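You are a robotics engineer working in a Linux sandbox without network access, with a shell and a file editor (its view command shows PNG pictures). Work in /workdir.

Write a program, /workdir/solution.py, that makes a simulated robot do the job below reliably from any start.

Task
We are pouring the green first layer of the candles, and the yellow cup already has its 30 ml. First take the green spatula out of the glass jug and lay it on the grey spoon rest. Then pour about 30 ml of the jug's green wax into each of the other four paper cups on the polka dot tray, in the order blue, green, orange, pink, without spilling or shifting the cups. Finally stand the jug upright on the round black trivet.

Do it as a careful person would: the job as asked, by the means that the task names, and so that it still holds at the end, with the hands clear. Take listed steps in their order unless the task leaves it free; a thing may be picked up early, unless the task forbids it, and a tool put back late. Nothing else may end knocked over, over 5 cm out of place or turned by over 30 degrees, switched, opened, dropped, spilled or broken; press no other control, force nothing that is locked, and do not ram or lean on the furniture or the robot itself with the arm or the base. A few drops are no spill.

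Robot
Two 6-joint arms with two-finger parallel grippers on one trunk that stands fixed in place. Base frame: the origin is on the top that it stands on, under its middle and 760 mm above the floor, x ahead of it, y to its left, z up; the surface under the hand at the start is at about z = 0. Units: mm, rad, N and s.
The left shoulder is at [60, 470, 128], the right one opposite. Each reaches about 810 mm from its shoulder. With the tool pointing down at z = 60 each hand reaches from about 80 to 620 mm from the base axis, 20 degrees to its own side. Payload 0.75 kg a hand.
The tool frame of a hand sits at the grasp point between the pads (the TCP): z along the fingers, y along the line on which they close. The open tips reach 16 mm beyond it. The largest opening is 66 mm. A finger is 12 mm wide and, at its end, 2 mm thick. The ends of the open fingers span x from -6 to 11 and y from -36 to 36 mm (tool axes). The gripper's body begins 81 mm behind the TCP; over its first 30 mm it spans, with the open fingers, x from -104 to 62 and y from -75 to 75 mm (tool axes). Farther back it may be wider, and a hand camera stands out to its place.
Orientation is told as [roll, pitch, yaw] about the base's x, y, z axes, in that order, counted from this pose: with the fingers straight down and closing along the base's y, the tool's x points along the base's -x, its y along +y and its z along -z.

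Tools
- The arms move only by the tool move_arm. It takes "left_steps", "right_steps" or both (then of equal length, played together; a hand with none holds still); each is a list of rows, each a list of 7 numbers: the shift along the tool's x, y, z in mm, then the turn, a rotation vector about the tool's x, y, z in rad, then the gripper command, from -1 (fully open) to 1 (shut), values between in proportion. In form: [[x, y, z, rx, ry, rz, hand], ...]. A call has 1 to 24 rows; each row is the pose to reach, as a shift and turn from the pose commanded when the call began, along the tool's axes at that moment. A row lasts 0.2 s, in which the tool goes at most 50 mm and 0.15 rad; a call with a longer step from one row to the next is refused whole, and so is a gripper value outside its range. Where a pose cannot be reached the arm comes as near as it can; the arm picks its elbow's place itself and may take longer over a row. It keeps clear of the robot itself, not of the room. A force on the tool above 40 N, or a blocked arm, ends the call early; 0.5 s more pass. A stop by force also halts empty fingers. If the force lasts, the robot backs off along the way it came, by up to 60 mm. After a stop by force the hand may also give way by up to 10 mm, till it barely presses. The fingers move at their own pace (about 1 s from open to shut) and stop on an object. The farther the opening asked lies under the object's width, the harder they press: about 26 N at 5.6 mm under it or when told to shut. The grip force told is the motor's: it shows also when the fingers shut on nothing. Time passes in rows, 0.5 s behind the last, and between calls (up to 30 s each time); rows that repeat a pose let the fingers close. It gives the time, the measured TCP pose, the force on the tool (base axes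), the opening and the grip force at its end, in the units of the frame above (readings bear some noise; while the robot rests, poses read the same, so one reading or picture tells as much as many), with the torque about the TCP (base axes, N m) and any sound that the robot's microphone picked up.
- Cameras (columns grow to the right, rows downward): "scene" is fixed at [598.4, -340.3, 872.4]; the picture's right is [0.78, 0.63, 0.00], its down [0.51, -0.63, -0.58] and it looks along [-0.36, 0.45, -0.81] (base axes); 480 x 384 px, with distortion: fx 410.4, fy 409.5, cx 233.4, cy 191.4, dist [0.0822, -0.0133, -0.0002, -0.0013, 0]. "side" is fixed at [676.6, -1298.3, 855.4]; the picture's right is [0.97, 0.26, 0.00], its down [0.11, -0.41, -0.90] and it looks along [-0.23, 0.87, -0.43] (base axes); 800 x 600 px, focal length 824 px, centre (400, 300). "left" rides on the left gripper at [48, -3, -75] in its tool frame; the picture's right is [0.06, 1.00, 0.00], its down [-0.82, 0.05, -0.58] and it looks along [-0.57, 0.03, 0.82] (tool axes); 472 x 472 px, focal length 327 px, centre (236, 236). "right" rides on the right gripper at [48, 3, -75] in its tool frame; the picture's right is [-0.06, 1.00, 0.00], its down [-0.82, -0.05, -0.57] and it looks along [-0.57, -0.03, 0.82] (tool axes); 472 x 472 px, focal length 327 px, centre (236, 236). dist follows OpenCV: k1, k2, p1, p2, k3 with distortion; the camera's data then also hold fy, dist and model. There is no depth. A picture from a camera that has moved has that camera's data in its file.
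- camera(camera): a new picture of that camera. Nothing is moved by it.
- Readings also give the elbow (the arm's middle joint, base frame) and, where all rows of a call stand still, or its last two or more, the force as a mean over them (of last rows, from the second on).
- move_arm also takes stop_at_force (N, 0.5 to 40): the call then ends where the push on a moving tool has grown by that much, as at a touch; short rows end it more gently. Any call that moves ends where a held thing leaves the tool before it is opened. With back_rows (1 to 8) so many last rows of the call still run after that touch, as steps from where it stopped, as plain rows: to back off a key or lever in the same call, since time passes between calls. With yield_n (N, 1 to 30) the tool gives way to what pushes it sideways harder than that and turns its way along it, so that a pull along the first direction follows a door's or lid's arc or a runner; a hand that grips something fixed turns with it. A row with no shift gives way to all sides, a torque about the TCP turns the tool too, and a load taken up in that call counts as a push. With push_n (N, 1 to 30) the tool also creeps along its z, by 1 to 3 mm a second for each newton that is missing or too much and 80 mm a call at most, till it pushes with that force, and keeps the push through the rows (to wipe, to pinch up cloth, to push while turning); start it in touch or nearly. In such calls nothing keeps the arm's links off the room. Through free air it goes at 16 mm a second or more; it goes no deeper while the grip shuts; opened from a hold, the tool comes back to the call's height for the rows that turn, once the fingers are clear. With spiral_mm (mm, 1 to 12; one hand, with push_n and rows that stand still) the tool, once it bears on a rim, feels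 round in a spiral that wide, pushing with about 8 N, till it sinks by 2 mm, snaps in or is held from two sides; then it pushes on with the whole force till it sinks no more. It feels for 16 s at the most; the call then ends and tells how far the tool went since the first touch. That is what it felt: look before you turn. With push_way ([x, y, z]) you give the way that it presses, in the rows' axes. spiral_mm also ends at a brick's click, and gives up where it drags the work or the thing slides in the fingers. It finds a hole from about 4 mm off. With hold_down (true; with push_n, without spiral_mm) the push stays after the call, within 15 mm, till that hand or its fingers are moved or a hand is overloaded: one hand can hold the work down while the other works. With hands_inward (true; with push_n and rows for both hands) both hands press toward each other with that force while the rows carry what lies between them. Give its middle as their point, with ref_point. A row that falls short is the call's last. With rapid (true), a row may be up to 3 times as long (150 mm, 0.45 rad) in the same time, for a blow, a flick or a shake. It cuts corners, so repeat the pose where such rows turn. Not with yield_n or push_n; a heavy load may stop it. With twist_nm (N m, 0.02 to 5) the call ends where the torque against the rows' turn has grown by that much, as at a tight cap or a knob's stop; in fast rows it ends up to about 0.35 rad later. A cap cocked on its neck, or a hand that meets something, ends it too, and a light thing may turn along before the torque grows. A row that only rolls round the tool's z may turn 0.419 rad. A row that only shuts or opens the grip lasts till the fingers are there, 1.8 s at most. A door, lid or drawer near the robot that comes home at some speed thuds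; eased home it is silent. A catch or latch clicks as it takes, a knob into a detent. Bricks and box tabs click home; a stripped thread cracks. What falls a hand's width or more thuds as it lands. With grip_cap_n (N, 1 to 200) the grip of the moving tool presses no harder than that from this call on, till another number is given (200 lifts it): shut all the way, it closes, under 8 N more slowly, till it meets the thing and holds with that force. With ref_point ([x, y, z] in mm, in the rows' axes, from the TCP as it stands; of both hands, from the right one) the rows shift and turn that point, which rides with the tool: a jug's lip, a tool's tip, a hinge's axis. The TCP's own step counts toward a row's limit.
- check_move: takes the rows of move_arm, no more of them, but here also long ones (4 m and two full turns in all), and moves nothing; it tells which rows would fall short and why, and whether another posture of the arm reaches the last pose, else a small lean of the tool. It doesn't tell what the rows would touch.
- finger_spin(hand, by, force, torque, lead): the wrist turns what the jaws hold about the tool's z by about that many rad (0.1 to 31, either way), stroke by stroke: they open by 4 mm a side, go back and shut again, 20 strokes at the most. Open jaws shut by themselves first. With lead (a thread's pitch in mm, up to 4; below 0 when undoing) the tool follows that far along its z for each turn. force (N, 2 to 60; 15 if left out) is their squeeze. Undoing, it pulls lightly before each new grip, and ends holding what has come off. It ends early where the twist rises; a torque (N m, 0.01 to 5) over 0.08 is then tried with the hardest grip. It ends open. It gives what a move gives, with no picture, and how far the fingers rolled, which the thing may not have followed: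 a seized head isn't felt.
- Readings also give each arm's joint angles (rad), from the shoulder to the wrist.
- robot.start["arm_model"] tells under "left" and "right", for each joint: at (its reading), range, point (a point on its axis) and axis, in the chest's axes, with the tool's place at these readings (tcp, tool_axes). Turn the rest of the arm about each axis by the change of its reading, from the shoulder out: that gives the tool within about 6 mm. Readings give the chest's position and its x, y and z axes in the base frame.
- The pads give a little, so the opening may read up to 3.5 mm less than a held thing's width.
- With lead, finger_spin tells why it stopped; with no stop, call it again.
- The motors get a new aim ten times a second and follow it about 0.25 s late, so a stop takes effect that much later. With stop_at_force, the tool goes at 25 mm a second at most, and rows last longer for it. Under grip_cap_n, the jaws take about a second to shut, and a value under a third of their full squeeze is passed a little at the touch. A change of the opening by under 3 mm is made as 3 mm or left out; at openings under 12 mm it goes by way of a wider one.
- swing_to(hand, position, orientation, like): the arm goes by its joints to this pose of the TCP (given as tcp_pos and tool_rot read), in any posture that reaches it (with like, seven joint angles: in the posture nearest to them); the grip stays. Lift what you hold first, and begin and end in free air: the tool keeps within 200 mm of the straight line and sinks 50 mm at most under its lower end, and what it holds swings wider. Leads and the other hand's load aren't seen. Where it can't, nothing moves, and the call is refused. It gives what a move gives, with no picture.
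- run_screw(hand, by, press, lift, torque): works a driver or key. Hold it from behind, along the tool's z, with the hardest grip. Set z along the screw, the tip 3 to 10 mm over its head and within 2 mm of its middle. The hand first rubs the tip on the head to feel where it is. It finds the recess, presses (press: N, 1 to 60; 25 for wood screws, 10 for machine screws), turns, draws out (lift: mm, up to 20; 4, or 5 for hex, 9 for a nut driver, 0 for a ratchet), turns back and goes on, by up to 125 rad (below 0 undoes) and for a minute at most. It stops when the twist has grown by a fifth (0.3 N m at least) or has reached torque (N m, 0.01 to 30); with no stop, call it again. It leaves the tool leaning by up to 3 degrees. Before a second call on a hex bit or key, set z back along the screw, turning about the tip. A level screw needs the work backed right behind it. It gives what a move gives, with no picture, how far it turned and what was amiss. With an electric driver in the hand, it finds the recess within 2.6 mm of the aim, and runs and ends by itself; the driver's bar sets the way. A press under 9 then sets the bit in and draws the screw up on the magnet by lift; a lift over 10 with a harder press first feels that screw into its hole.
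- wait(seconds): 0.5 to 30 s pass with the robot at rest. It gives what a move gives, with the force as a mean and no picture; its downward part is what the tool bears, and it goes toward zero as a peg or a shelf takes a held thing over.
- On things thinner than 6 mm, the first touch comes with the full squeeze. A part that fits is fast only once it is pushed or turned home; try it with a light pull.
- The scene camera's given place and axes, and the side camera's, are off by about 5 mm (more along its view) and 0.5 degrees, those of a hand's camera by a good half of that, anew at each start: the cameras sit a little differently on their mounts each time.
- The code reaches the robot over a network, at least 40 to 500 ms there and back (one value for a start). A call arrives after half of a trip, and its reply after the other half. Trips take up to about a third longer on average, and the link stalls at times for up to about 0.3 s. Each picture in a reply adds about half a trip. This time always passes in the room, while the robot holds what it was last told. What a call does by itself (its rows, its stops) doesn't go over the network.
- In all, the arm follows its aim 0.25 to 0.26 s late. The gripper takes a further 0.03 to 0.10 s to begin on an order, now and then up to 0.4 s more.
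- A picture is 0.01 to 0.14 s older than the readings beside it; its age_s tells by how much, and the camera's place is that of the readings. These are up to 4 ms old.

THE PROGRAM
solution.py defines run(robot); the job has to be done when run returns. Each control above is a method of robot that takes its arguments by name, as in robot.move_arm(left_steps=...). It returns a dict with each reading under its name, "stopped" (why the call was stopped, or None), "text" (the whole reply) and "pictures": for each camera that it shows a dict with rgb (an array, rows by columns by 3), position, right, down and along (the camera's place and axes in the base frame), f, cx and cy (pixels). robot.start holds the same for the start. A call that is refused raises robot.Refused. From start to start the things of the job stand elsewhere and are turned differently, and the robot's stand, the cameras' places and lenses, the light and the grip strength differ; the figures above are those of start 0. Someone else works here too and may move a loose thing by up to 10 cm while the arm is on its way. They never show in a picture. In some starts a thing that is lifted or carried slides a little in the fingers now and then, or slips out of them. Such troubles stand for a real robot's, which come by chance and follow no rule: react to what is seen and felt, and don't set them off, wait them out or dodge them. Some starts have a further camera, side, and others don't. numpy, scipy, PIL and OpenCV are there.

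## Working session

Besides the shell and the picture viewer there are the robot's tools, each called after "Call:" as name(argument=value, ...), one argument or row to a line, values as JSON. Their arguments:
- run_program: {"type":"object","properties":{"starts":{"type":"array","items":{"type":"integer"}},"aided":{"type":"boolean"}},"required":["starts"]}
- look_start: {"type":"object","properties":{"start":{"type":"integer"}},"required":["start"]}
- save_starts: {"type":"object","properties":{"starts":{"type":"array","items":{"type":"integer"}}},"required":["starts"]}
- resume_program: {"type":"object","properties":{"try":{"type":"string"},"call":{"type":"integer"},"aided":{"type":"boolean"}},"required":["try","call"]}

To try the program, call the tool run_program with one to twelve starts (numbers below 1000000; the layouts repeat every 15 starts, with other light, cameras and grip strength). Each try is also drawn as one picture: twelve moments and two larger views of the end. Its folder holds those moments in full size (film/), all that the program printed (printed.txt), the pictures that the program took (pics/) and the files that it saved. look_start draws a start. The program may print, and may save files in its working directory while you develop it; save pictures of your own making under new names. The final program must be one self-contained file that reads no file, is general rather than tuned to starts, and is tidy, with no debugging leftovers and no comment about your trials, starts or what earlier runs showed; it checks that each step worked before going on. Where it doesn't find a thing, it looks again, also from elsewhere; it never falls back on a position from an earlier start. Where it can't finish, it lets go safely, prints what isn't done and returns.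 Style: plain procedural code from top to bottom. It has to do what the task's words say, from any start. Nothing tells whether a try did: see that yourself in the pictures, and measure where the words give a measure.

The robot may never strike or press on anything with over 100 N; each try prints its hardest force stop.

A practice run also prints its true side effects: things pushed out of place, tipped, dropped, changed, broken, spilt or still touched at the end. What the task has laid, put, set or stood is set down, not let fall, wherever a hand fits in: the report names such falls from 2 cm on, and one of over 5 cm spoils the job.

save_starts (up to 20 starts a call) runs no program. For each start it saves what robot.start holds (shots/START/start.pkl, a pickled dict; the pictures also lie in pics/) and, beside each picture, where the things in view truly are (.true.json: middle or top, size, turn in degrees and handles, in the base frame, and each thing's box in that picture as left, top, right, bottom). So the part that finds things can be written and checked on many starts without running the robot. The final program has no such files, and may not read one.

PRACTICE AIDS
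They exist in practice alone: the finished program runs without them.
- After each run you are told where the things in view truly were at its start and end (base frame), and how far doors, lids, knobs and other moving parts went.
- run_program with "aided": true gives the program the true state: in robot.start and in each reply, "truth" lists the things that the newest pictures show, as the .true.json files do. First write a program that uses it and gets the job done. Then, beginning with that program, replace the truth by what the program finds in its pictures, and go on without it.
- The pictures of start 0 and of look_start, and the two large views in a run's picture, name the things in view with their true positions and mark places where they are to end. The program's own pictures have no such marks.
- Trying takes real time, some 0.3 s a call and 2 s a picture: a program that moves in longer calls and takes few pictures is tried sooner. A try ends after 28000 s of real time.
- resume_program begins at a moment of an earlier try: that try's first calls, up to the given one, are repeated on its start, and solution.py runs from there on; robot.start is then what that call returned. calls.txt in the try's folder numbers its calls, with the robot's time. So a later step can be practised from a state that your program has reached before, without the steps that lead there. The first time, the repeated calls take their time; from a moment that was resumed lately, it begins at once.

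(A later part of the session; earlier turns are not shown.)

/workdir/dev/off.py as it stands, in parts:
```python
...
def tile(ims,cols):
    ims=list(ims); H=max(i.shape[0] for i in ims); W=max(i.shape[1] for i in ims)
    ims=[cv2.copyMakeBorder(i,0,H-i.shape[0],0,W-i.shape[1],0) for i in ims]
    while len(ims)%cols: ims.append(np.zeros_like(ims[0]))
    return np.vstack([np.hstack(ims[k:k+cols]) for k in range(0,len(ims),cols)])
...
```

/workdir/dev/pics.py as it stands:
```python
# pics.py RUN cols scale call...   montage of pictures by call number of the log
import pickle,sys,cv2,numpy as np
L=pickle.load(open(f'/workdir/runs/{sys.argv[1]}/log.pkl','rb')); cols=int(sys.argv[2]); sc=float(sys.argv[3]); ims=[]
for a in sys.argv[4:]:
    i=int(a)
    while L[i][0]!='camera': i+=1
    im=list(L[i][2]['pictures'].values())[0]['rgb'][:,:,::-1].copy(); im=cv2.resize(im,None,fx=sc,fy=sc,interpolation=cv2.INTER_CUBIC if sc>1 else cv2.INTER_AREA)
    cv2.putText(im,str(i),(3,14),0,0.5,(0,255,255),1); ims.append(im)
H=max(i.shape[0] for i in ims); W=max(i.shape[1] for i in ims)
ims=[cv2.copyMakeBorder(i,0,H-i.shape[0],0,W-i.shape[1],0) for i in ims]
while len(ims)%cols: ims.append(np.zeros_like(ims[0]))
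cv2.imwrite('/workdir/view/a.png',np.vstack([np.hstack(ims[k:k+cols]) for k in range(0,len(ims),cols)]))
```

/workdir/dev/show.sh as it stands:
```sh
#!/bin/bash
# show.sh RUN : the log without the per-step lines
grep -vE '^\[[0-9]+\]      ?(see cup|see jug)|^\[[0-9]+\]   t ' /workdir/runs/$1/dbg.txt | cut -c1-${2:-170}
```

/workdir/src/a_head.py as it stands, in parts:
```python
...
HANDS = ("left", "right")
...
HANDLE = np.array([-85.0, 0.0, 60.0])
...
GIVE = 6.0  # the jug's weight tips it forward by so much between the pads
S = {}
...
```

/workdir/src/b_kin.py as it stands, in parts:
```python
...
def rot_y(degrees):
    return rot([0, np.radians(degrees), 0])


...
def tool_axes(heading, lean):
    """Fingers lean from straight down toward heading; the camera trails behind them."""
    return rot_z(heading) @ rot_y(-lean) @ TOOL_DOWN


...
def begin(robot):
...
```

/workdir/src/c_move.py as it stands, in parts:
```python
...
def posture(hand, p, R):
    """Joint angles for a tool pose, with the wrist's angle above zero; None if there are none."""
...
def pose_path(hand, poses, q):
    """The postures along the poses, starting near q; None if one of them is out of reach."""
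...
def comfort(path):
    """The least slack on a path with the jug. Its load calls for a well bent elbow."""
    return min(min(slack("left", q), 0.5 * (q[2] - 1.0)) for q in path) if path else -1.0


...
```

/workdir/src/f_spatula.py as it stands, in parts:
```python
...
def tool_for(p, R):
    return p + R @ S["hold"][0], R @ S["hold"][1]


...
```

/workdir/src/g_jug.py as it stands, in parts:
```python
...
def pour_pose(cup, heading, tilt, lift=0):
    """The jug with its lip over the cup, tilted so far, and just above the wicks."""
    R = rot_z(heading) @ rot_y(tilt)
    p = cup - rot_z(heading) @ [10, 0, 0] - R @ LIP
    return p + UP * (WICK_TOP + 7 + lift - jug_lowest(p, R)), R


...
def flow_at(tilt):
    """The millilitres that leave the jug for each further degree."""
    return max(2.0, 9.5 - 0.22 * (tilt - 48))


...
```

Call:
run_program(
  starts=[0,2,5,6,8,9,10,11,12,13,14,22],
  aided=true,
)

```text
start 0: the program ran to its end; ended at 423 s after 319 calls; force stops 0; side effects: none; picture: runs/017_start0/film.png
truly, at the start (base frame, mm): silicone spatula middle [447.0, 195.0, 94.0], turned 73.0 degrees; spoon rest middle [260.0, 270.0, 15.0], turned -90.0 degrees; glass measuring jug middle [448.0, 171.0, 49.0], turned -132.0 degrees; wicked paper cup middle [333.0, -59.0, 44.0], turned 35.0 degrees; wicked paper cup middle [208.0, -102.0, 44.0], turned -13.0 degrees; wicked paper cup middle [282.0, 46.0, 44.0], turned 80.0 degrees; wicked paper cup middle [391.0, 28.0, 44.0], turned 20.0 degrees; trivet top [580.0, 40.0, 18.0], turned -90.0 degrees; candle wick middle [348.0, -32.0, 80.0]; candle wick middle [347.0, -146.0, 82.0]; candle wick middle [189.0, -125.0, 68.0]; candle wick middle [385.0, -8.0, 77.0];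 candle wick middle [310.0, 57.0, 76.0]; wicked paper cup middle [317.0, -149.0, 44.0], turned -65.0 degrees; polka dot tray middle [303.0, -29.0, 20.0], turned -112.0 degrees; craft stick middle [262.0, 419.0, 1.0], turned -88.0 degrees
truly, at the end (base frame, mm): silicone spatula middle [262.0, 274.0, 18.0], turned 90.0 degrees; spoon rest middle [265.0, 269.0, 15.0], turned -91.0 degrees; glass measuring jug middle [591.0, 50.0, 67.0], turned -103.0 degrees; wicked paper cup middle [333.0, -59.0, 44.0], turned 35.0 degrees; wicked paper cup middle [208.0, -102.0, 44.0], turned -13.0 degrees; wicked paper cup middle [282.0, 46.0, 44.0], turned 80.0 degrees; wicked paper cup middle [391.0, 28.0, 44.0], turned 20.0 degrees; trivet top [580.0, 40.0, 18.0], turned -90.0 degrees; steel wax pitcher middle [363.0, -576.0, 48.0], turned 60.0 degrees; steel wax pitcher middle [477.0, 456.0, 48.0], turned 10.0 degrees; craft stick middle [332.0, 415.0, 1.0], turned -66.0 degrees; craft stick middle [287.0, 447.0, 1.0], turned -81.0 degrees; craft stick middle [263.0, 419.0, 1.0], turned -87.0 degrees; left hot plate heat dial middle [473.0, -545.0, 43.0], turned to 210.0 degrees (shut 210.0, open 0.0); craft stick middle [247.0, 441.0, 1.0], turned -90.0 degrees; craft stick middle [233.0, 424.0, 1.0], turned -92.0 degrees
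truly, parts that move: left hot plate heat dial turns from 210 (shut) to 0 (open) degrees: 210 at the start, 210 to 210 on the way, 210 at the end
blue cup: 32 ml
green cup: 33 ml
orange cup: 30 ml
pink cup: 31 ml

start 2: the program ran to its end; ended at 569 s after 332 calls; force stops 0; side effects: none; picture: runs/017_start2/film.png
truly, at the start (base frame, mm): silicone spatula middle [447.0, 195.0, 94.0], turned 73.0 degrees; spoon rest middle [260.0, 270.0, 15.0], turned -90.0 degrees; glass measuring jug middle [448.0, 171.0, 49.0], turned -132.0 degrees; wicked paper cup middle [333.0, -59.0, 44.0], turned 35.0 degrees; wicked paper cup middle [246.0, -58.0, 44.0], turned -50.0 degrees; wicked paper cup middle [283.0, 57.0, 44.0], turned -120.0 degrees; wicked paper cup middle [391.0, 28.0, 44.0], turned 20.0 degrees; trivet top [580.0, 40.0, 18.0], turned -90.0 degrees; candle wick middle [348.0, -32.0, 80.0]; candle wick middle [218.0, -66.0, 68.0]; candle wick middle [347.0, -146.0, 82.0]; candle wick middle [385.0, -8.0, 77.0]; candle wick middle [253.0, 56.0, 76.0]; wicked paper cup middle [317.0, -149.0, 44.0], turned -65.0 degrees; polka dot tray middle [303.0, -29.0, 20.0], turned -112.0 degrees; craft stick middle [332.0, 415.0, 1.0], turned -66.0 degrees
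truly, at the end (base frame, mm): silicone spatula middle [261.0, 274.0, 18.0], turned 91.0 degrees; spoon rest middle [264.0, 270.0, 15.0], turned -90.0 degrees; glass measuring jug middle [584.0, 47.0, 67.0], turned -102.0 degrees; wicked paper cup middle [333.0, -59.0, 44.0], turned 35.0 degrees; wicked paper cup middle [246.0, -58.0, 44.0], turned -50.0 degrees; wicked paper cup middle [283.0, 57.0, 44.0], turned -120.0 degrees; wicked paper cup middle [391.0, 28.0, 44.0], turned 20.0 degrees; trivet top [580.0, 40.0, 18.0], turned -90.0 degrees; steel wax pitcher middle [363.0, -576.0, 48.0], turned 60.0 degrees; craft stick middle [332.0, 415.0, 1.0], turned -66.0 degrees; craft stick middle [287.0, 447.0, 1.0], turned -81.0 degrees; steel wax pitcher middle [477.0, 456.0, 48.0], turned 10.0 degrees; craft stick middle [262.0, 419.0, 1.0], turned -88.0 degrees; left hot plate heat dial middle [473.0, -545.0, 43.0], turned to 210.0 degrees (shut 210.0, open 0.0); craft stick middle [247.0, 441.0, 1.0], turned -90.0 degrees; craft stick middle [233.0, 424.0, 1.0], turned -92.0 degrees
truly, parts that move: left hot plate heat dial turns from 210 (shut) to 0 (open) degrees: 210 at the start, 210 to 210 on the way, 210 at the end
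blue cup: 33 ml
green cup: 31 ml
orange cup: 34 ml
pink cup: 28 ml

start 5: the program ran to its end; ended at 389 s after 312 calls; force stops 0; side effects: none; picture: runs/017_start5/film.png
truly, at the start (base frame, mm): silicone spatula middle [447.0, 195.0, 94.0], turned 73.0 degrees; spoon rest middle [260.0, 270.0, 15.0], turned -90.0 degrees; glass measuring jug middle [448.0, 171.0, 49.0], turned -132.0 degrees; wicked paper cup middle [333.0, -59.0, 44.0], turned 35.0 degrees; wicked paper cup middle [246.0, -58.0, 44.0], turned -50.0 degrees; wicked paper cup middle [291.0, 54.0, 44.0], turned 1.0 degrees; wicked paper cup middle [391.0, 28.0, 44.0], turned 20.0 degrees; trivet top [580.0, 40.0, 18.0], turned -90.0 degrees; candle wick middle [348.0, -32.0, 80.0]; candle wick middle [218.0, -66.0, 68.0]; candle wick middle [347.0, -146.0, 82.0]; candle wick middle [307.0, 29.0, 76.0]; candle wick middle [385.0, -8.0, 77.0]; wicked paper cup middle [317.0, -149.0, 44.0], turned -65.0 degrees; polka dot tray middle [303.0, -29.0, 20.0], turned -112.0 degrees; craft stick middle [262.0, 419.0, 1.0], turned -88.0 degrees
truly, at the end (base frame, mm): silicone spatula middle [264.0, 277.0, 18.0], turned 91.0 degrees; spoon rest middle [264.0, 270.0, 15.0], turned -90.0 degrees; glass measuring jug middle [579.0, 57.0, 67.0], turned -95.0 degrees; wicked paper cup middle [333.0, -59.0, 44.0], turned 35.0 degrees; wicked paper cup middle [246.0, -58.0, 44.0], turned -50.0 degrees; wicked paper cup middle [291.0, 54.0, 44.0], turned 1.0 degrees; wicked paper cup middle [391.0, 28.0, 44.0], turned 20.0 degrees; steel wax pitcher middle [363.0, -576.0, 48.0], turned 60.0 degrees; craft stick middle [332.0, 415.0, 1.0], turned -66.0 degrees; craft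 stick middle [287.0, 447.0, 1.0], turned -81.0 degrees; steel wax pitcher middle [477.0, 456.0, 48.0], turned 10.0 degrees; craft stick middle [262.0, 419.0, 1.0], turned -88.0 degrees; left hot plate heat dial middle [473.0, -545.0, 43.0], turned to 210.0 degrees (shut 210.0, open 0.0); craft stick middle [247.0, 441.0, 1.0], turned -90.0 degrees; craft stick middle [233.0, 424.0, 1.0], turned -92.0 degrees; craft stick middle [220.0, 435.0, 1.0], turned -92.0 degrees
truly, parts that move: left hot plate heat dial turns from 210 (shut) to 0 (open) degrees: 210 at the start, 210 to 210 on the way, 210 at the end
blue cup: 32 ml
green cup: 32 ml
orange cup: 32 ml
pink cup: 29 ml

start 6: the program ran to its end; ended at 426 s after 335 calls; force stops 0; side effects: none; picture: runs/017_start6/film.png
truly, at the start (base frame, mm): silicone spatula middle [447.0, 195.0, 94.0], turned 73.0 degrees; spoon rest middle [260.0, 270.0, 15.0], turned -90.0 degrees; glass measuring jug middle [448.0, 171.0, 49.0], turned -132.0 degrees; wicked paper cup middle [333.0, -59.0, 44.0], turned 35.0 degrees; wicked paper cup middle [246.0, -58.0, 44.0], turned -50.0 degrees; wicked paper cup middle [283.0, 74.0, 44.0], turned 84.0 degrees; wicked paper cup middle [391.0, 28.0, 44.0], turned 20.0 degrees; trivet top [580.0, 40.0, 18.0], turned -90.0 degrees; candle wick middle [310.0, 87.0, 76.0]; candle wick middle [385.0, -8.0, 77.0]; candle wick middle [348.0, -31.0, 80.0]; steel wax pitcher middle [363.0, -576.0, 48.0], turned 60.0 degrees; left hot plate heat dial middle [473.0, -545.0, 43.0], turned to 210.0 degrees (shut 210.0, open 0.0); candle wick middle [218.0, -66.0, 68.0]; polka dot tray middle [303.0, -29.0, 20.0], turned -112.0 degrees; craft stick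 middle [332.0, 415.0, 1.0], turned -66.0 degrees
truly, at the end (base frame, mm): silicone spatula middle [265.0, 273.0, 17.0], turned 90.0 degrees; spoon rest middle [264.0, 270.0, 15.0], turned -90.0 degrees; glass measuring jug middle [581.0, 63.0, 67.0], turned -109.0 degrees; wicked paper cup middle [333.0, -59.0, 44.0], turned 35.0 degrees; wicked paper cup middle [246.0, -58.0, 44.0], turned -50.0 degrees; wicked paper cup middle [283.0, 74.0, 44.0], turned 84.0 degrees; wicked paper cup middle [391.0, 28.0, 44.0], turned 20.0 degrees; trivet top [580.0, 40.0, 18.0], turned -90.0 degrees; steel wax pitcher middle [363.0, -576.0, 48.0], turned 60.0 degrees; craft stick middle [332.0, 415.0, 1.0], turned -66.0 degrees; craft stick middle [287.0, 447.0, 1.0], turned -81.0 degrees; steel wax pitcher middle [477.0, 456.0, 48.0], turned 10.0 degrees; craft stick middle [262.0, 419.0, 1.0], turned -88.0 degrees; craft stick middle [247.0, 441.0, 1.0], turned -90.0 degrees; left hot plate heat dial middle [473.0, -545.0, 43.0], turned to 210.0 degrees (shut 210.0, open 0.0); craft stick middle [232.0, 424.0, 1.0], turned -91.0 degrees
truly, parts that move: left hot plate heat dial turns from 210 (shut) to 0 (open) degrees: 210 at the start, 210 to 210 on the way, 210 at the end
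blue cup: 31 ml
green cup: 33 ml
orange cup: 33 ml
pink cup: 29 ml

start 8: the program ran to its end; ended at 472 s after 315 calls; force stops 0; side effects: spilled 10 ml or g; something was spilt; picture: runs/017_start8/film.png
truly, at the start (base frame, mm): silicone spatula middle [447.0, 195.0, 94.0], turned 73.0 degrees; spoon rest middle [260.0, 270.0, 15.0], turned -90.0 degrees; glass measuring jug middle [448.0, 171.0, 49.0], turned -132.0 degrees; wicked paper cup middle [333.0, -59.0, 44.0], turned 35.0 degrees; wicked paper cup middle [213.0, -77.0, 44.0], turned -177.0 degrees; wicked paper cup middle [287.0, 34.0, 44.0], turned -10.0 degrees; wicked paper cup middle [391.0, 28.0, 44.0], turned 20.0 degrees; trivet top [580.0, 40.0, 18.0], turned -90.0 degrees; candle wick middle [348.0, -32.0, 80.0]; candle wick middle [298.0, 6.0, 76.0]; candle wick middle [225.0, -50.0, 68.0]; candle wick middle [347.0, -146.0, 82.0]; candle wick middle [385.0, -8.0, 77.0]; wicked paper cup middle [317.0, -149.0, 44.0], turned -65.0 degrees; polka dot tray middle [303.0, -29.0, 20.0], turned -112.0 degrees; craft stick middle [332.0, 415.0, 1.0], turned -66.0 degrees
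truly, at the end (base frame, mm): silicone spatula middle [258.0, 274.0, 17.0], turned 90.0 degrees; spoon rest middle [260.0, 270.0, 15.0], turned -90.0 degrees; glass measuring jug middle [580.0, 55.0, 67.0], turned -105.0 degrees; wicked paper cup middle [333.0, -59.0, 44.0], turned 35.0 degrees; wicked paper cup middle [213.0, -77.0, 44.0], turned -177.0 degrees; wicked paper cup middle [287.0, 34.0, 44.0], turned -10.0 degrees; wicked paper cup middle [391.0, 28.0, 44.0], turned 20.0 degrees; trivet top [580.0, 40.0, 18.0], turned -90.0 degrees; steel wax pitcher middle [363.0, -576.0, 48.0], turned 60.0 degrees; craft stick middle [332.0, 415.0, 1.0], turned -66.0 degrees; craft stick middle [287.0, 447.0, 1.0], turned -81.0 degrees; steel wax pitcher middle [477.0, 456.0, 48.0], turned 10.0 degrees; craft stick middle [262.0, 419.0, 1.0], turned -88.0 degrees; left hot plate heat dial middle [473.0, -545.0, 43.0], turned to 210.0 degrees (shut 210.0, open 0.0); craft stick middle [247.0, 441.0, 1.0], turned -90.0 degrees; craft stick middle [233.0, 424.0, 1.0], turned -92.0 degrees
truly, parts that move: left hot plate heat dial turns from 210 (shut) to 0 (open) degrees: 210 at the start, 210 to 210 on the way, 210 at the end
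blue cup: 30 ml
green cup: 0 ml, not the 30 ml asked for
orange cup: 31 ml
pink cup: 31 ml

start 9: the program ran to its end; ended at 474 s after 317 calls; force stops 0; side effects: none; picture: runs/017_start9/film.png
truly, at the start (base frame, mm): silicone spatula middle [447.0, 195.0, 94.0], turned 73.0 degrees; spoon rest middle [260.0, 270.0, 15.0], turned -90.0 degrees; glass measuring jug middle [448.0, 171.0, 49.0], turned -132.0 degrees; wicked paper cup middle [333.0, -59.0, 44.0], turned 35.0 degrees; wicked paper cup middle [246.0, -58.0, 44.0], turned -50.0 degrees; wicked paper cup middle [280.0, 60.0, 44.0], turned 99.0 degrees; wicked paper cup middle [391.0, 28.0, 44.0], turned 20.0 degrees; trivet top [580.0, 40.0, 18.0], turned -90.0 degrees; candle wick middle [348.0, -32.0, 80.0]; candle wick middle [218.0, -66.0, 68.0]; candle wick middle [347.0, -146.0, 82.0]; candle wick middle [385.0, -8.0, 77.0]; candle wick middle [303.0, 79.0, 76.0]; wicked paper cup middle [317.0, -149.0, 44.0], turned -65.0 degrees; polka dot tray middle [303.0, -29.0, 20.0], turned -112.0 degrees; craft stick middle [332.0, 415.0, 1.0], turned -66.0 degrees
truly, at the end (base frame, mm): silicone spatula middle [262.0, 274.0, 18.0], turned 90.0 degrees; spoon rest middle [264.0, 270.0, 15.0], turned -90.0 degrees; glass measuring jug middle [588.0, 54.0, 67.0], turned -102.0 degrees; wicked paper cup middle [333.0, -59.0, 44.0], turned 35.0 degrees; wicked paper cup middle [246.0, -58.0, 44.0], turned -50.0 degrees; wicked paper cup middle [280.0, 60.0, 44.0], turned 99.0 degrees; wicked paper cup middle [391.0, 28.0, 44.0], turned 20.0 degrees; trivet top [580.0, 40.0, 18.0], turned -90.0 degrees; steel wax pitcher middle [363.0, -576.0, 48.0], turned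 60.0 degrees; craft stick middle [332.0, 415.0, 1.0], turned -66.0 degrees; steel wax pitcher middle [477.0, 456.0, 48.0], turned 10.0 degrees; craft stick middle [287.0, 447.0, 1.0], turned -81.0 degrees; left hot plate heat dial middle [473.0, -545.0, 43.0], turned to 210.0 degrees (shut 210.0, open 0.0); craft stick middle [262.0, 419.0, 1.0], turned -88.0 degrees; craft stick middle [247.0, 441.0, 1.0], turned -90.0 degrees; craft stick middle [233.0, 424.0, 1.0], turned -92.0 degrees
truly, parts that move: left hot plate heat dial turns from 210 (shut) to 0 (open) degrees: 210 at the start, 210 to 210 on the way, 210 at the end
blue cup: 33 ml
green cup: 31 ml
orange cup: 28 ml
pink cup: 29 ml

start 10: the program ran to its end; ended at 400 s after 324 calls; force stops 0; side effects: none; picture: runs/017_start10/film.png
truly, at the start (base frame, mm): silicone spatula middle [447.0, 195.0, 94.0], turned 73.0 degrees; spoon rest middle [260.0, 270.0, 15.0], turned -90.0 degrees; glass measuring jug middle [448.0, 171.0, 49.0], turned -132.0 degrees; wicked paper cup middle [333.0, -59.0, 44.0], turned 35.0 degrees; wicked paper cup middle [232.0, -29.0, 44.0], turned 1.0 degrees; wicked paper cup middle [289.0, 85.0, 44.0], turned 81.0 degrees; wicked paper cup middle [391.0, 28.0, 44.0], turned 20.0 degrees; trivet top [580.0, 40.0, 18.0], turned -90.0 degrees; candle wick middle [348.0, -32.0, 80.0]; candle wick middle [220.0, -56.0, 68.0]; candle wick middle [347.0, -146.0, 82.0]; candle wick middle [316.0, 97.0, 76.0]; candle wick middle [385.0, -8.0, 77.0]; wicked paper cup middle [317.0, -149.0, 44.0], turned -65.0 degrees; polka dot tray middle [303.0, -29.0, 20.0], turned -112.0 degrees; craft stick middle [332.0, 415.0, 1.0], turned -66.0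 degrees
truly, at the end (base frame, mm): silicone spatula middle [257.0, 273.0, 17.0], turned 91.0 degrees; spoon rest middle [258.0, 269.0, 14.0], turned -87.0 degrees; glass measuring jug middle [586.0, 54.0, 67.0], turned -100.0 degrees; wicked paper cup middle [333.0, -59.0, 44.0], turned 35.0 degrees; wicked paper cup middle [232.0, -29.0, 44.0], turned 1.0 degrees; wicked paper cup middle [289.0, 85.0, 44.0], turned 81.0 degrees; wicked paper cup middle [391.0, 28.0, 44.0], turned 20.0 degrees; trivet top [580.0, 40.0, 18.0], turned -90.0 degrees; steel wax pitcher middle [363.0, -576.0, 48.0], turned 60.0 degrees; craft stick middle [332.0, 415.0, 1.0], turned -66.0 degrees; craft stick middle [287.0, 447.0, 1.0], turned -81.0 degrees; craft stick middle [263.0, 419.0, 1.0], turned -87.0 degrees; steel wax pitcher middle [477.0, 456.0, 48.0], turned 10.0 degrees; craft stick middle [247.0, 441.0, 1.0], turned -90.0 degrees; left hot plate heat dial middle [473.0, -545.0, 43.0], turned to 210.0 degrees (shut 210.0, open 0.0); craft stick middle [233.0, 424.0, 1.0], turned -92.0 degrees
truly, parts that move: left hot plate heat dial turns from 210 (shut) to 0 (open) degrees: 210 at the start, 210 to 210 on the way, 210 at the end
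blue cup: 33 ml
green cup: 32 ml
orange cup: 31 ml
pink cup: 30 ml

start 11: the program ran to its end; ended at 469 s after 315 calls; force stops 0; side effects: none; picture: runs/017_start11/film.png
truly, at the start (base frame, mm): silicone spatula middle [447.0, 195.0, 94.0], turned 73.0 degrees; spoon rest middle [260.0, 270.0, 15.0], turned -90.0 degrees; glass measuring jug middle [448.0, 171.0, 49.0], turned -132.0 degrees; wicked paper cup middle [333.0, -59.0, 44.0], turned 35.0 degrees; wicked paper cup middle [213.0, -81.0, 44.0], turned -179.0 degrees; wicked paper cup middle [287.0, 34.0, 44.0], turned -10.0 degrees; wicked paper cup middle [391.0, 28.0, 44.0], turned 20.0 degrees; trivet top [580.0, 40.0, 18.0], turned -90.0 degrees; candle wick middle [348.0, -32.0, 80.0]; candle wick middle [298.0, 6.0, 76.0]; candle wick middle [225.0, -54.0, 68.0]; candle wick middle [347.0, -146.0, 82.0]; candle wick middle [385.0, -8.0, 77.0]; wicked paper cup middle [317.0, -149.0, 44.0], turned -65.0 degrees; polka dot tray middle [303.0, -29.0, 20.0], turned -112.0 degrees; craft stick middle [262.0, 419.0, 1.0], turned -88.0 degrees
truly, at the end (base frame, mm): silicone spatula middle [264.0, 273.0, 18.0], turned 90.0 degrees; spoon rest middle [264.0, 270.0, 15.0], turned -90.0 degrees; glass measuring jug middle [593.0, 62.0, 67.0], turned -96.0 degrees; wicked paper cup middle [333.0, -59.0, 44.0], turned 35.0 degrees; wicked paper cup middle [213.0, -81.0, 44.0], turned -179.0 degrees; wicked paper cup middle [287.0, 34.0, 44.0], turned -10.0 degrees; wicked paper cup middle [391.0, 28.0, 44.0], turned 20.0 degrees; trivet top [580.0, 40.0, 18.0], turned -90.0 degrees; steel wax pitcher middle [363.0, -576.0, 48.0], turned 60.0 degrees; craft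 stick middle [332.0, 415.0, 1.0], turned -66.0 degrees; craft stick middle [287.0, 447.0, 1.0], turned -81.0 degrees; steel wax pitcher middle [477.0, 456.0, 48.0], turned 10.0 degrees; craft stick middle [262.0, 419.0, 1.0], turned -88.0 degrees; left hot plate heat dial middle [473.0, -545.0, 43.0], turned to 210.0 degrees (shut 210.0, open 0.0); craft stick middle [247.0, 441.0, 1.0], turned -90.0 degrees; craft stick middle [233.0, 424.0, 1.0], turned -92.0 degrees
truly, parts that move: left hot plate heat dial turns from 210 (shut) to 0 (open) degrees: 210 at the start, 210 to 210 on the way, 210 at the end
blue cup: 33 ml
green cup: 31 ml
orange cup: 29 ml
pink cup: 30 ml

start 12: the program ran to its end; ended at 463 s after 336 calls; force stops 0; side effects: none; picture: runs/017_start12/film.png
truly, at the start (base frame, mm): silicone spatula middle [447.0, 195.0, 94.0], turned 73.0 degrees; spoon rest middle [260.0, 270.0, 15.0], turned -90.0 degrees; glass measuring jug middle [448.0, 171.0, 49.0], turned -132.0 degrees; wicked paper cup middle [333.0, -59.0, 44.0], turned 35.0 degrees; wicked paper cup middle [246.0, -58.0, 44.0], turned -50.0 degrees; wicked paper cup middle [272.0, 59.0, 44.0], turned -2.0 degrees; wicked paper cup middle [391.0, 28.0, 44.0], turned 20.0 degrees; trivet top [580.0, 40.0, 18.0], turned -90.0 degrees; steel wax pitcher middle [363.0, -576.0, 48.0], turned 60.0 degrees; candle wick middle [287.0, 33.0, 76.0]; left hot plate heat dial middle [473.0, -545.0, 43.0], turned to 210.0 degrees (shut 210.0, open 0.0); candle wick middle [385.0, -8.0, 77.0]; candle wick middle [348.0, -31.0, 80.0]; craft stick middle [332.0, 415.0, 1.0], turned -66.0 degrees; craft stick middle [262.0, 419.0, 1.0], turned -88.0 degrees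; craft stick middle [232.0, 424.0, 1.0], turned -91.0 degrees
truly, at the end (base frame, mm): silicone spatula middle [261.0, 272.0, 18.0], turned 90.0 degrees; spoon rest middle [264.0, 270.0, 15.0], turned -90.0 degrees; glass measuring jug middle [578.0, 57.0, 67.0], turned -95.0 degrees; wicked paper cup middle [333.0, -59.0, 44.0], turned 35.0 degrees; wicked paper cup middle [246.0, -58.0, 44.0], turned -50.0 degrees; wicked paper cup middle [272.0, 59.0, 44.0], turned -2.0 degrees; wicked paper cup middle [391.0, 28.0, 44.0], turned 20.0 degrees; trivet top [580.0, 40.0, 18.0], turned -90.0 degrees; steel wax pitcher middle [363.0, -576.0, 48.0], turned 60.0 degrees; steel wax pitcher middle [477.0, 456.0, 48.0], turned 10.0 degrees; craft stick middle [332.0, 415.0, 1.0], turned -66.0 degrees; craft stick middle [287.0, 447.0, 1.0], turned -81.0 degrees; craft stick middle [262.0, 419.0, 1.0], turned -88.0 degrees; left hot plate heat dial middle [473.0, -545.0, 43.0], turned to 210.0 degrees (shut 210.0, open 0.0); craft stick middle [247.0, 441.0, 1.0], turned -90.0 degrees; craft stick middle [232.0, 424.0, 1.0], turned -91.0 degrees
truly, parts that move: left hot plate heat dial turns from 210 (shut) to 0 (open) degrees: 210 at the start, 210 to 210 on the way, 210 at the end
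blue cup: 34 ml
green cup: 32 ml
orange cup: 32 ml
pink cup: 31 ml

start 13: the program ran to its end; ended at 428 s after 218 calls; force stops 0; side effects: none; picture: runs/017_start13/film.png
truly, at the start (base frame, mm): silicone spatula middle [447.0, 195.0, 94.0], turned 73.0 degrees; spoon rest middle [260.0, 270.0, 15.0], turned -90.0 degrees; glass measuring jug middle [448.0, 171.0, 49.0], turned -132.0 degrees; wicked paper cup middle [333.0, -59.0, 44.0], turned 35.0 degrees; wicked paper cup middle [216.0, -85.0, 44.0], turned 6.0 degrees; wicked paper cup middle [287.0, 34.0, 44.0], turned -10.0 degrees; wicked paper cup middle [391.0, 28.0, 44.0], turned 20.0 degrees; trivet top [580.0, 40.0, 18.0], turned -90.0 degrees; candle wick middle [348.0, -32.0, 80.0]; candle wick middle [298.0, 6.0, 76.0]; candle wick middle [347.0, -146.0, 82.0]; candle wick middle [206.0, -113.0, 68.0]; candle wick middle [385.0, -8.0, 77.0]; wicked paper cup middle [317.0, -149.0, 44.0], turned -65.0 degrees; polka dot tray middle [303.0, -29.0, 20.0], turned -112.0 degrees; craft stick middle [332.0, 415.0, 1.0], turned -66.0 degrees
truly, at the end (base frame, mm): silicone spatula middle [447.0, 195.0, 94.0], turned 73.0 degrees; spoon rest middle [260.0, 270.0, 15.0], turned -90.0 degrees; glass measuring jug middle [448.0, 171.0, 49.0], turned -132.0 degrees; wicked paper cup middle [333.0, -59.0, 44.0], turned 35.0 degrees; wicked paper cup middle [216.0, -85.0, 44.0], turned 6.0 degrees; wicked paper cup middle [287.0, 34.0, 44.0], turned -10.0 degrees; wicked paper cup middle [391.0, 28.0, 44.0], turned 20.0 degrees; trivet top [580.0, 40.0, 18.0], turned -90.0 degrees; steel wax pitcher middle [363.0, -576.0, 48.0], turned 60.0 degrees; craft stick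 middle [332.0, 415.0, 1.0], turned -66.0 degrees; craft stick middle [287.0, 447.0, 1.0], turned -81.0 degrees; steel wax pitcher middle [477.0, 456.0, 48.0], turned 10.0 degrees; craft stick middle [262.0, 419.0, 1.0], turned -88.0 degrees; craft stick middle [247.0, 441.0, 1.0], turned -90.0 degrees; left hot plate heat dial middle [473.0, -545.0, 43.0], turned to 210.0 degrees (shut 210.0, open 0.0); craft stick middle [233.0, 424.0, 1.0], turned -92.0 degrees
truly, parts that move: left hot plate heat dial turns from 210 (shut) to 0 (open) degrees: 210 at the start, 210 to 210 on the way, 210 at the end; desk fan speed dial turns from 0 (shut) to 120 (open) degrees: 0 at the start, 0 to 0 on the way, 0 at the end
Stopped, as the spoon rest was not found. Not done: laying the spatula on the spoon rest; pouring into the blue cup; pouring into the green cup; pouring into the orange cup; pouring into the pink cup; standing the jug on the trivet
blue cup: 0 ml, not the 30 ml asked for
green cup: 0 ml, not the 30 ml asked for
orange cup: 0 ml, not the 30 ml asked for
pink cup: 0 ml, not the 30 ml asked for

start 14: the program ran to its end; ended at 459 s after 310 calls; force stops 0; side effects: none; picture: runs/017_start14/film.png
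truly, at the start (base frame, mm): silicone spatula middle [447.0, 195.0, 94.0], turned 73.0 degrees; spoon rest middle [260.0, 270.0, 15.0], turned -90.0 degrees; glass measuring jug middle [448.0, 171.0, 49.0], turned -132.0 degrees; wicked paper cup middle [333.0, -59.0, 44.0], turned 35.0 degrees; wicked paper cup middle [246.0, -58.0, 44.0], turned -50.0 degrees; wicked paper cup middle [291.0, 78.0, 44.0], turned 4.0 degrees; wicked paper cup middle [391.0, 28.0, 44.0], turned 20.0 degrees; trivet top [580.0, 40.0, 18.0], turned -90.0 degrees; candle wick middle [348.0, -32.0, 80.0]; candle wick middle [218.0, -66.0, 68.0]; candle wick middle [347.0, -146.0, 82.0]; candle wick middle [385.0, -8.0, 77.0]; candle wick middle [309.0, 54.0, 76.0]; wicked paper cup middle [317.0, -149.0, 44.0], turned -65.0 degrees; polka dot tray middle [303.0, -29.0, 20.0], turned -112.0 degrees; craft stick middle [332.0, 415.0, 1.0], turned -66.0 degrees
truly, at the end (base frame, mm): silicone spatula middle [255.0, 275.0, 17.0], turned 90.0 degrees; spoon rest middle [260.0, 270.0, 15.0], turned -90.0 degrees; glass measuring jug middle [586.0, 62.0, 67.0], turned -95.0 degrees; wicked paper cup middle [333.0, -59.0, 44.0], turned 35.0 degrees; wicked paper cup middle [246.0, -58.0, 44.0], turned -50.0 degrees; wicked paper cup middle [291.0, 78.0, 44.0], turned 4.0 degrees; wicked paper cup middle [391.0, 28.0, 44.0], turned 20.0 degrees; trivet top [580.0, 40.0, 18.0], turned -90.0 degrees; steel wax pitcher middle [363.0, -576.0, 48.0], turned 60.0 degrees; steel wax pitcher middle [477.0, 456.0, 48.0], turned 10.0 degrees; craft stick middle [332.0, 415.0, 1.0], turned -66.0 degrees; craft stick middle [287.0, 447.0, 1.0], turned -81.0 degrees; left hot plate heat dial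 middle [473.0, -545.0, 43.0], turned to 210.0 degrees (shut 210.0, open 0.0); craft stick middle [262.0, 419.0, 1.0], turned -88.0 degrees; craft stick middle [247.0, 441.0, 1.0], turned -90.0 degrees; craft stick middle [233.0, 424.0, 1.0], turned -92.0 degrees
truly, parts that move: left hot plate heat dial turns from 210 (shut) to 0 (open) degrees: 210 at the start, 210 to 210 on the way, 210 at the end
blue cup: 32 ml
green cup: 31 ml
orange cup: 30 ml
pink cup: 30 ml

start 22: the program ran to its end; ended at 459 s after 320 calls; force stops 0; side effects: none; picture: runs/017_start22/film.png
truly, at the start (base frame, mm): silicone spatula middle [447.0, 195.0, 94.0], turned 73.0 degrees; spoon rest middle [260.0, 270.0, 15.0], turned -90.0 degrees; glass measuring jug middle [448.0, 171.0, 49.0], turned -132.0 degrees; wicked paper cup middle [333.0, -59.0, 44.0], turned 35.0 degrees; wicked paper cup middle [209.0, -100.0, 44.0], turned -94.0 degrees; wicked paper cup middle [284.0, 50.0, 44.0], turned 82.0 degrees; wicked paper cup middle [391.0, 28.0, 44.0], turned 20.0 degrees; trivet top [580.0, 40.0, 18.0], turned -90.0 degrees; candle wick middle [311.0, 62.0, 76.0]; steel wax pitcher middle [363.0, -576.0, 48.0], turned 60.0 degrees; candle wick middle [385.0, -8.0, 77.0]; candle wick middle [348.0, -31.0, 80.0]; left hot plate heat dial middle [473.0, -545.0, 43.0], turned to 210.0 degrees (shut 210.0, open 0.0); craft stick middle [332.0, 415.0, 1.0], turned -66.0 degrees; polka dot tray middle [303.0, -29.0, 20.0], turned -112.0 degrees; craft stick middle [262.0, 419.0, 1.0], turned -88.0 degrees
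truly, at the end (base frame, mm): silicone spatula middle [255.0, 275.0, 17.0], turned 91.0 degrees; spoon rest middle [260.0, 270.0, 15.0], turned -91.0 degrees; glass measuring jug middle [577.0, 58.0, 67.0], turned -96.0 degrees; wicked paper cup middle [333.0, -59.0, 44.0], turned 35.0 degrees; wicked paper cup middle [209.0, -100.0, 44.0], turned -94.0 degrees; wicked paper cup middle [284.0, 50.0, 44.0], turned 82.0 degrees; wicked paper cup middle [391.0, 28.0, 44.0], turned 20.0 degrees; steel wax pitcher middle [363.0, -576.0, 48.0], turned 60.0 degrees; craft stick middle [332.0, 415.0, 1.0], turned -66.0 degrees; steel wax pitcher middle [477.0, 456.0, 48.0], turned 10.0 degrees; craft stick middle [287.0, 447.0, 1.0], turned -81.0 degrees; craft stick middle [262.0, 419.0, 1.0], turned -88.0 degrees; left hot plate heat dial middle [473.0, -545.0, 43.0], turned to 210.0 degrees (shut 210.0, open 0.0); craft stick middle [247.0, 441.0, 1.0], turned -90.0 degrees; craft stick middle [232.0, 424.0, 1.0], turned -91.0 degrees; craft stick middle [220.0, 435.0, 1.0], turned -92.0 degrees
truly, parts that move: left hot plate heat dial turns from 210 (shut) to 0 (open) degrees: 210 at the start, 210 to 210 on the way, 210 at the end
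blue cup: 33 ml
green cup: 31 ml
orange cup: 31 ml
pink cup: 31 ml
```

```bash
cd /workdir; dev/show.sh 017_start13 130 | head -12; grep -vE 'see jug' runs/017_start8/dbg.txt | sed -n '/poured blue/,/cup orange/p' | cut -c1-140 | head -40; grep -lE "FAILED|!!" runs/017_*/dbg.txt
```

```text
[25] cups blue:[338.1 -55.3   0. ] green:[220.8 -81.4   0. ] orange:[292.3  36.9   0. ] pink:[396.3  30.5   0. ] yellow:[ 321.7 -1
[30] find spoon rest [269. 270.   0.] [177. 144.   0.] -56.0 score 0.17
[34] find spoon rest [270.   0.   0.] [152.  -2.   0.] 180.0 score 0.20
[38] find spoon rest [510.   0.   0.] [ 362. -128.    0.] -140.0 score 0.16
[42] find spoon rest [270. 220.   0.] [162.  88.   0.] -48.0 score 0.17
[46] find spoon rest [510. 220.   0.] [386. 130.   0.] -136.0 score 0.14
[50] find spoon rest [ 270. -220.    0.] [ 120. -252.    0.] -168.0 score 0.13
[52] find spoon rest [ 510. -220.    0.] [ 374. -370.    0.] 88.0 score 0.12
[56] find spoon rest [270. 420.   0.] [270. 278.   0.] -44.0 score 0.15
[60] find spoon rest [510. 420.   0.] [444. 302.   0.] -120.0 score 0.20
[60] FAILED move_spatula () the spoon rest was not found
[65] find spoon rest [269. 270.   0.] [147. 216.   0.] -156.0 score 0.21
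[148] poured blue 29.9 tilt 50.9
[150] plan -180 slack 0.15 320 60 60 24 way 0.13 watch 0.16
[155]     jug model [324.9 -79.2 247.2] 179.6 34.9 -0.3 w 8.7 truth (((319.0 -76.0 249.0) -180.0 35))
[155]     see cup [-0.4  0.8 -0.3] share 1.00
[155] cup green [-0.4  0.8 -0.3] ml 0.0
[159]     jug model [320.7 -77.  239.8] -179.8 45.9 -0.3 w 8.7 truth (((315.0 -74.0 242.0) -179.0 46))
[160]     see cup [ 0.1 -0.  -0.4] share 1.00
[160]   t 271.2 tilt 45.9 45.9 ml 0.0 0 False [ -9.9  -0.8 214. ]
[162]     see cup [-0.   0.  -0.4] share 1.00
[162]   t 272.6 tilt 46.8 46.6 ml 0.0 0 False [ -9.1  -0.2 215.8]
[164]     see cup [ 0.   0.1 -0.4] share 1.00
[164]   t 274.0 tilt 47.7 47.7 ml 0.0 0 False [ -8.6  -0.4 213.8]
[166]     see cup [-0.  -0.2  0.2] share 1.00
[166]   t 275.3 tilt 48.6 47.5 ml 0.0 0 False [ -3.1   1.4 216.4]
[166]     jug model [313.  -77.1 245.3] -176.8 47.5 -5.4 w 8.7 truth (((312.0 -75.0 245.0) -179.0 48))
[168]     see cup [ 0.   0.2 -0.4] share 1.00
[168] poured green 0.0 tilt 48.1
[168]     jug model [312.2 -76.9 245.3] -176.7 47.8 -5.3 w 8.7 truth (((312.0 -75.0 245.0) -179.0 48))
[170]     see cup [-0.3 -0.3  0.6] share 1.00
[170] poured green 0.0 tilt 48.1
[170]     jug model [311.8 -76.7 245.6] -176.6 47.8 -5.2 w 8.7 truth (((311.0 -75.0 245.0) -179.0 48))
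[172]     see cup [-0.2 -0.1  0.3] share 1.00
[172] poured green 0.0 tilt 48.1
[172]     jug model [311.4 -76.  246.1] -176.7 47.8 -5.2 w 8.7 truth (((311.0 -74.0 246.0) -179.0 48))
[174]     see cup [-0.1 -0.1  0.1] share 1.00
[174] poured green 0.0 tilt 48.1
[174]     jug model [311.4 -76.2 246.7] -176.7 47.8 -5.2 w 8.6 truth (((311.0 -74.0 247.0) -179.0 48))
[176]     see cup [-0.1  0.  -0. ] share 1.00
[176] poured green 0.0 tilt 48.1
[176]     jug model [311.2 -76.  247.5] -176.7 47.9 -5.1 w 8.6 truth (((311.0 -74.0 247.0) -179.0 48))
[178]     see cup [-0.2 -0.1  0.3] share 1.00
[178] poured green 0.0 tilt 48.1
[178]     jug model [310.6 -75.9 248.1] -176.7 47.9 -5.0 w 8.6 truth (((310.0 -74.0 248.0) -179.0 48))
[180]     see cup [-0.1  0.   0.2] share 1.00
[180] poured green 0.0 tilt 48.1
[180]     jug model [310.7 -75.8 248.9] -176.7 47.9 -5.0 w 8.6 truth (((310.0 -74.0 249.0) -179.0 48))
[182]     see cup [ 0.   0.2 -0.3] share 1.00
[182] poured green 0.0 tilt 48.1
[182]     jug model [310.6 -75.8 249.8] -176.6 48.0 -4.9 w 8.6 truth (((310.0 -74.0 250.0) -179.0 48))
[184]     see cup [-0.2 -0.1  0.3] share 1.00
runs/017_start13/dbg.txt
```

```bash
cd /workdir; cat > dev/sim3.py <<'E'
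exec(open('/workdir/dev/off.py').read())
np.set_printoptions(precision=2)
class Sim:
    Refused=type('Refused',(Exception,),{}); n=0; truth=[]; marks=[]
    def __init__(s): s.start=pickle.load(open('/workdir/shots/1/start.pkl','rb'))
r=Sim(); begin(r)
def best(cup,onset,lift=0,show=False):
    tilts=np.linspace(onset-16,min(onset+70/flow_at(onset),85),7); out=[]
    for h in range(-210,-80,4):
        poses=[tool_for(*pour_pose(np.array([*cup,0.]),h,t,lift)) for t in tilts]; f=posture('left',*poses[0]); path=f is not None and pose_path('left',poses,f)
        if path:
            out.append((comfort(path),h))
            if show: P=np.array(path); print(h,'%.2f'%comfort(path),'q1 %.2f q3 %.2f q5 %.2f..%.2f q4 %.2f..%.2f'%(P[:,0].max(),P[:,2].min(),P[:,4].min(),P[:,4].max(),P[0,3],P[-1,3]))
    return '%.2f@%d'%max(out) if out else '  none   '
for heading,lean in ((83,66),(83,58),(83,50),(83,74),(83,82),(72,66),(95,66),(72,58),(95,58)):
    axes=tool_axes(heading,lean); S["hold"]=HANDLE+rot_y(-GIVE)@(5*axes[:,2]),rot_y(-GIVE)@axes
    if (heading,lean)==(83,66): best((213,-77),51,show=True)
    print(heading,lean,[best(c,o) for c,o in (((333,-59),47),((208,-102),51),((213,-77),51),((232,-29),51),((246,-58),51),((283,57),56),((391,28),62))])
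E
python dev/sim3.py; python dev/pics.py 017_start13 4 0.7 26 28 30 13
```

```text
-194 -0.07 q1 0.98 q3 0.86 q5 0.62..0.94 q4 0.95..1.03
-190 -0.01 q1 0.99 q3 0.99 q5 0.54..0.85 q4 0.95..1.00
-186 0.05 q1 1.01 q3 1.10 q5 0.46..0.77 q4 0.94..0.95
-182 0.10 q1 1.02 q3 1.20 q5 0.38..0.68 q4 0.93..0.88
-178 0.14 q1 1.04 q3 1.29 q5 0.30..0.60 q4 0.90..0.75
-174 0.12 q1 1.06 q3 1.36 q5 0.24..0.52 q4 0.86..0.52
-170 0.08 q1 1.09 q3 1.44 q5 0.20..0.44 q4 0.80..0.15
-166 0.07 q1 1.11 q3 1.50 q5 0.19..0.37 q4 0.69..-0.32
-162 0.11 q1 1.14 q3 1.56 q5 0.23..0.30 q4 0.52..-0.71
-158 0.12 q1 1.17 q3 1.61 q5 0.24..0.31 q4 0.25..-0.95
-154 0.12 q1 1.21 q3 1.65 q5 0.24..0.39 q4 -0.11..-1.09
-150 0.14 q1 1.24 q3 1.66 q5 0.26..0.48 q4 -0.48..-1.17
-146 0.08 q1 1.27 q3 1.67 q5 0.31..0.58 q4 -0.76..-1.22
-142 -0.03 q1 1.31 q3 1.67 q5 0.39..0.67 q4 -0.94..-1.25
83 66 ['0.29@-126', '0.15@-158', '0.14@-178', '0.21@-178', '0.19@-142', '0.34@-126', '0.35@-122']
83 58 ['0.22@-130', '0.18@-162', '0.23@-162', '0.30@-150', '0.29@-150', '0.39@-134', '0.31@-130']
83 50 ['0.15@-134', '0.09@-166', '0.17@-162', '0.27@-154', '0.22@-150', '0.41@-138', '0.25@-130']
83 74 ['0.34@-118', '0.16@-174', '0.19@-174', '0.27@-174', '0.19@-174', '0.33@-122', '0.38@-114']
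83 82 ['0.39@-114', '0.21@-170', '0.26@-170', '0.29@-174', '0.26@-166', '0.36@-118', '0.42@-110']
72 66 ['0.26@-122', '0.24@-150', '0.27@-154', '0.28@-162', '0.29@-150', '0.36@-122', '0.31@-122']
95 66 ['0.30@-134', '0.11@-158', '0.12@-186', '0.22@-186', '0.20@-146', '0.36@-134', '0.39@-126']
72 58 ['0.19@-126', '0.17@-154', '0.23@-154', '0.32@-146', '0.26@-142', '0.42@-134', '0.27@-130']
95 58 ['0.24@-138', '0.18@-170', '0.20@-166', '0.24@-154', '0.27@-154', '0.39@-138', '0.34@-130']
```

View /workdir/view/a.png

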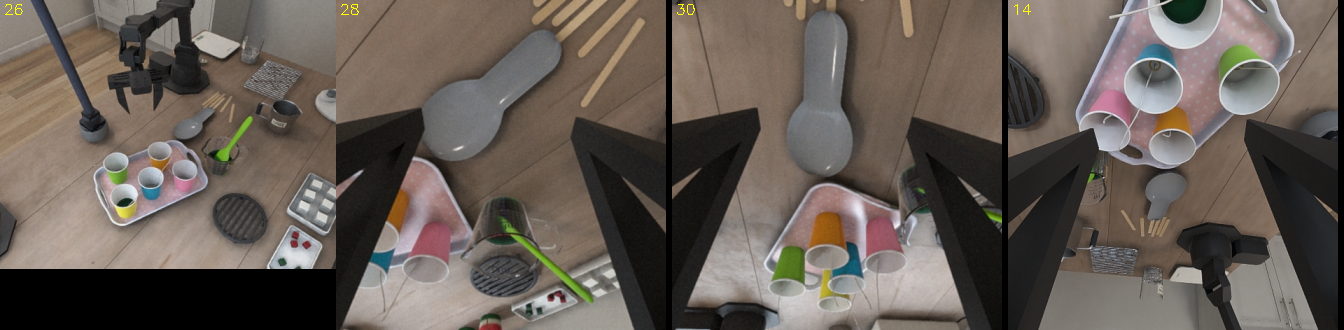

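```bash
cd /workdir; cat > dev/w1.py <<'E'
exec(open('/workdir/dev/off.py').read())
ims=[]
for run in sorted(glob.glob('/workdir/runs/01[67]_*')):
    st=pickle.load(open(run+'/state.pkl','rb')); log=pickle.load(open(run+'/log.pkl','rb'))
    o=[]
    for h in HANDS:
        V=[cv2.GaussianBlur(r['pictures'][h]['rgb'],(0,0),.6) for n,k,r in log[:26] if n=='camera' and k['camera']==h]
        b=np.max([v.max(2) for v in V],0); m=st['clear'][h]
        o.append('%s masked %.2f finger %d/%d bg1%% %d bg50 %d'%(h,1-m.mean(),np.median(b[240:250,33:43]),np.median(b[240:250,430:440]),np.percentile(b[:,190:280],1),np.median(b[:,190:280])))
        if '13' in run[-2:] or run.endswith('t8'): ims.append(cv2.resize(np.dstack([b,b,np.uint8(b*m+120*(1-m))]),None,fx=.7,fy=.7))
    print(run[-11:],*o,st['error']['left'][:3],st['error']['right'][:3])
cv2.imwrite('/workdir/view/a.png',tile(ims,4))
E
python dev/w1.py
```

```text
/016_start1 left masked 0.24 finger 33/40 bg1% 127 bg50 176 right masked 0.23 finger 34/34 bg1% 103 bg50 157 [-1.   2.1 -2.3] [-0.3  1.  -2.9]
/016_start2 left masked 0.23 finger 31/43 bg1% 111 bg50 162 right masked 0.24 finger 37/34 bg1% 109 bg50 176 [ 1.   2.  -1.9] [-2.4  1.3 -6.1]
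/016_start3 left masked 0.24 finger 37/42 bg1% 104 bg50 198 right masked 0.22 finger 37/34 bg1% 86 bg50 158 [-0.9 -2.4 -7.9] [-0.8  0.4  3.1]
/016_start4 left masked 0.23 finger 39/42 bg1% 119 bg50 181 right masked 0.23 finger 41/42 bg1% 122 bg50 205 [-1.6 -1.8 -0.6] [-2.6  1.2 -1.6]
/017_start0 left masked 0.20 finger 40/40 bg1% 135 bg50 187 right masked 0.22 finger 39/40 bg1% 112 bg50 174 [-4.5  1.6  7.5] [2.9 2.  5.2]
017_start10 left masked 0.23 finger 34/34 bg1% 126 bg50 185 right masked 0.21 finger 44/35 bg1% 121 bg50 179 [-1.6 -4.6 -4.1] [-0.4  1.2  7.1]
017_start11 left masked 0.23 finger 37/47 bg1% 123 bg50 197 right masked 0.24 finger 34/38 bg1% 116 bg50 186 [-3.5  0.3  1.9] [ 0.8  0.3 -4.5]
017_start12 left masked 0.23 finger 40/56 bg1% 137 bg50 211 right masked 0.23 finger 41/41 bg1% 124 bg50 188 [ 0.  -0.2  0.2] [-0.  -0.8 -1.8]
017_start13 left masked 0.91 finger 77/46 bg1% 143 bg50 197 right masked 0.23 finger 41/40 bg1% 111 bg50 192 [0.8 1.6 0.2] [ 2.  -2.4 -0.6]
017_start14 left masked 0.21 finger 47/55 bg1% 169 bg50 229 right masked 0.21 finger 42/42 bg1% 111 bg50 180 [ 0.1 -3.8  2.8] [-1.4 -1.7  5.4]
/017_start2 left masked 0.23 finger 31/42 bg1% 111 bg50 162 right masked 0.24 finger 37/34 bg1% 109 bg50 175 [ 1.   2.3 -1.9] [-2.5  1.5 -5.4]
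017_start22 left masked 0.23 finger 33/39 bg1% 116 bg50 179 right masked 0.22 finger 46/47 bg1% 138 bg50 218 [-1.6  2.9  1.7] [-2.5  2.9  3.5]
/017_start5 left masked 0.21 finger 41/49 bg1% 126 bg50 199 right masked 0.23 finger 27/33 bg1% 100 bg50 149 [-0.3 -0.8  4.9] [ 2.6  2.3 -0.5]
/017_start6 left masked 0.23 finger 25/43 bg1% 124 bg50 193 right masked 0.22 finger 39/39 bg1% 119 bg50 193 [0.1 3.6 1.9] [ 1.1 -1.2  2.7]
/017_start8 left masked 0.22 finger 42/54 bg1% 145 bg50 213 right masked 0.22 finger 42/47 bg1% 144 bg50 215 [ 1.5  0.1 -0.7] [-1.3 -0.2  2.8]
/017_start9 left masked 0.23 finger 39/45 bg1% 142 bg50 196 right masked 0.23 finger 39/41 bg1% 118 bg50 187 [-3.5 -1.6 -0.8] [-1.2 -1.1 -0.4]
```

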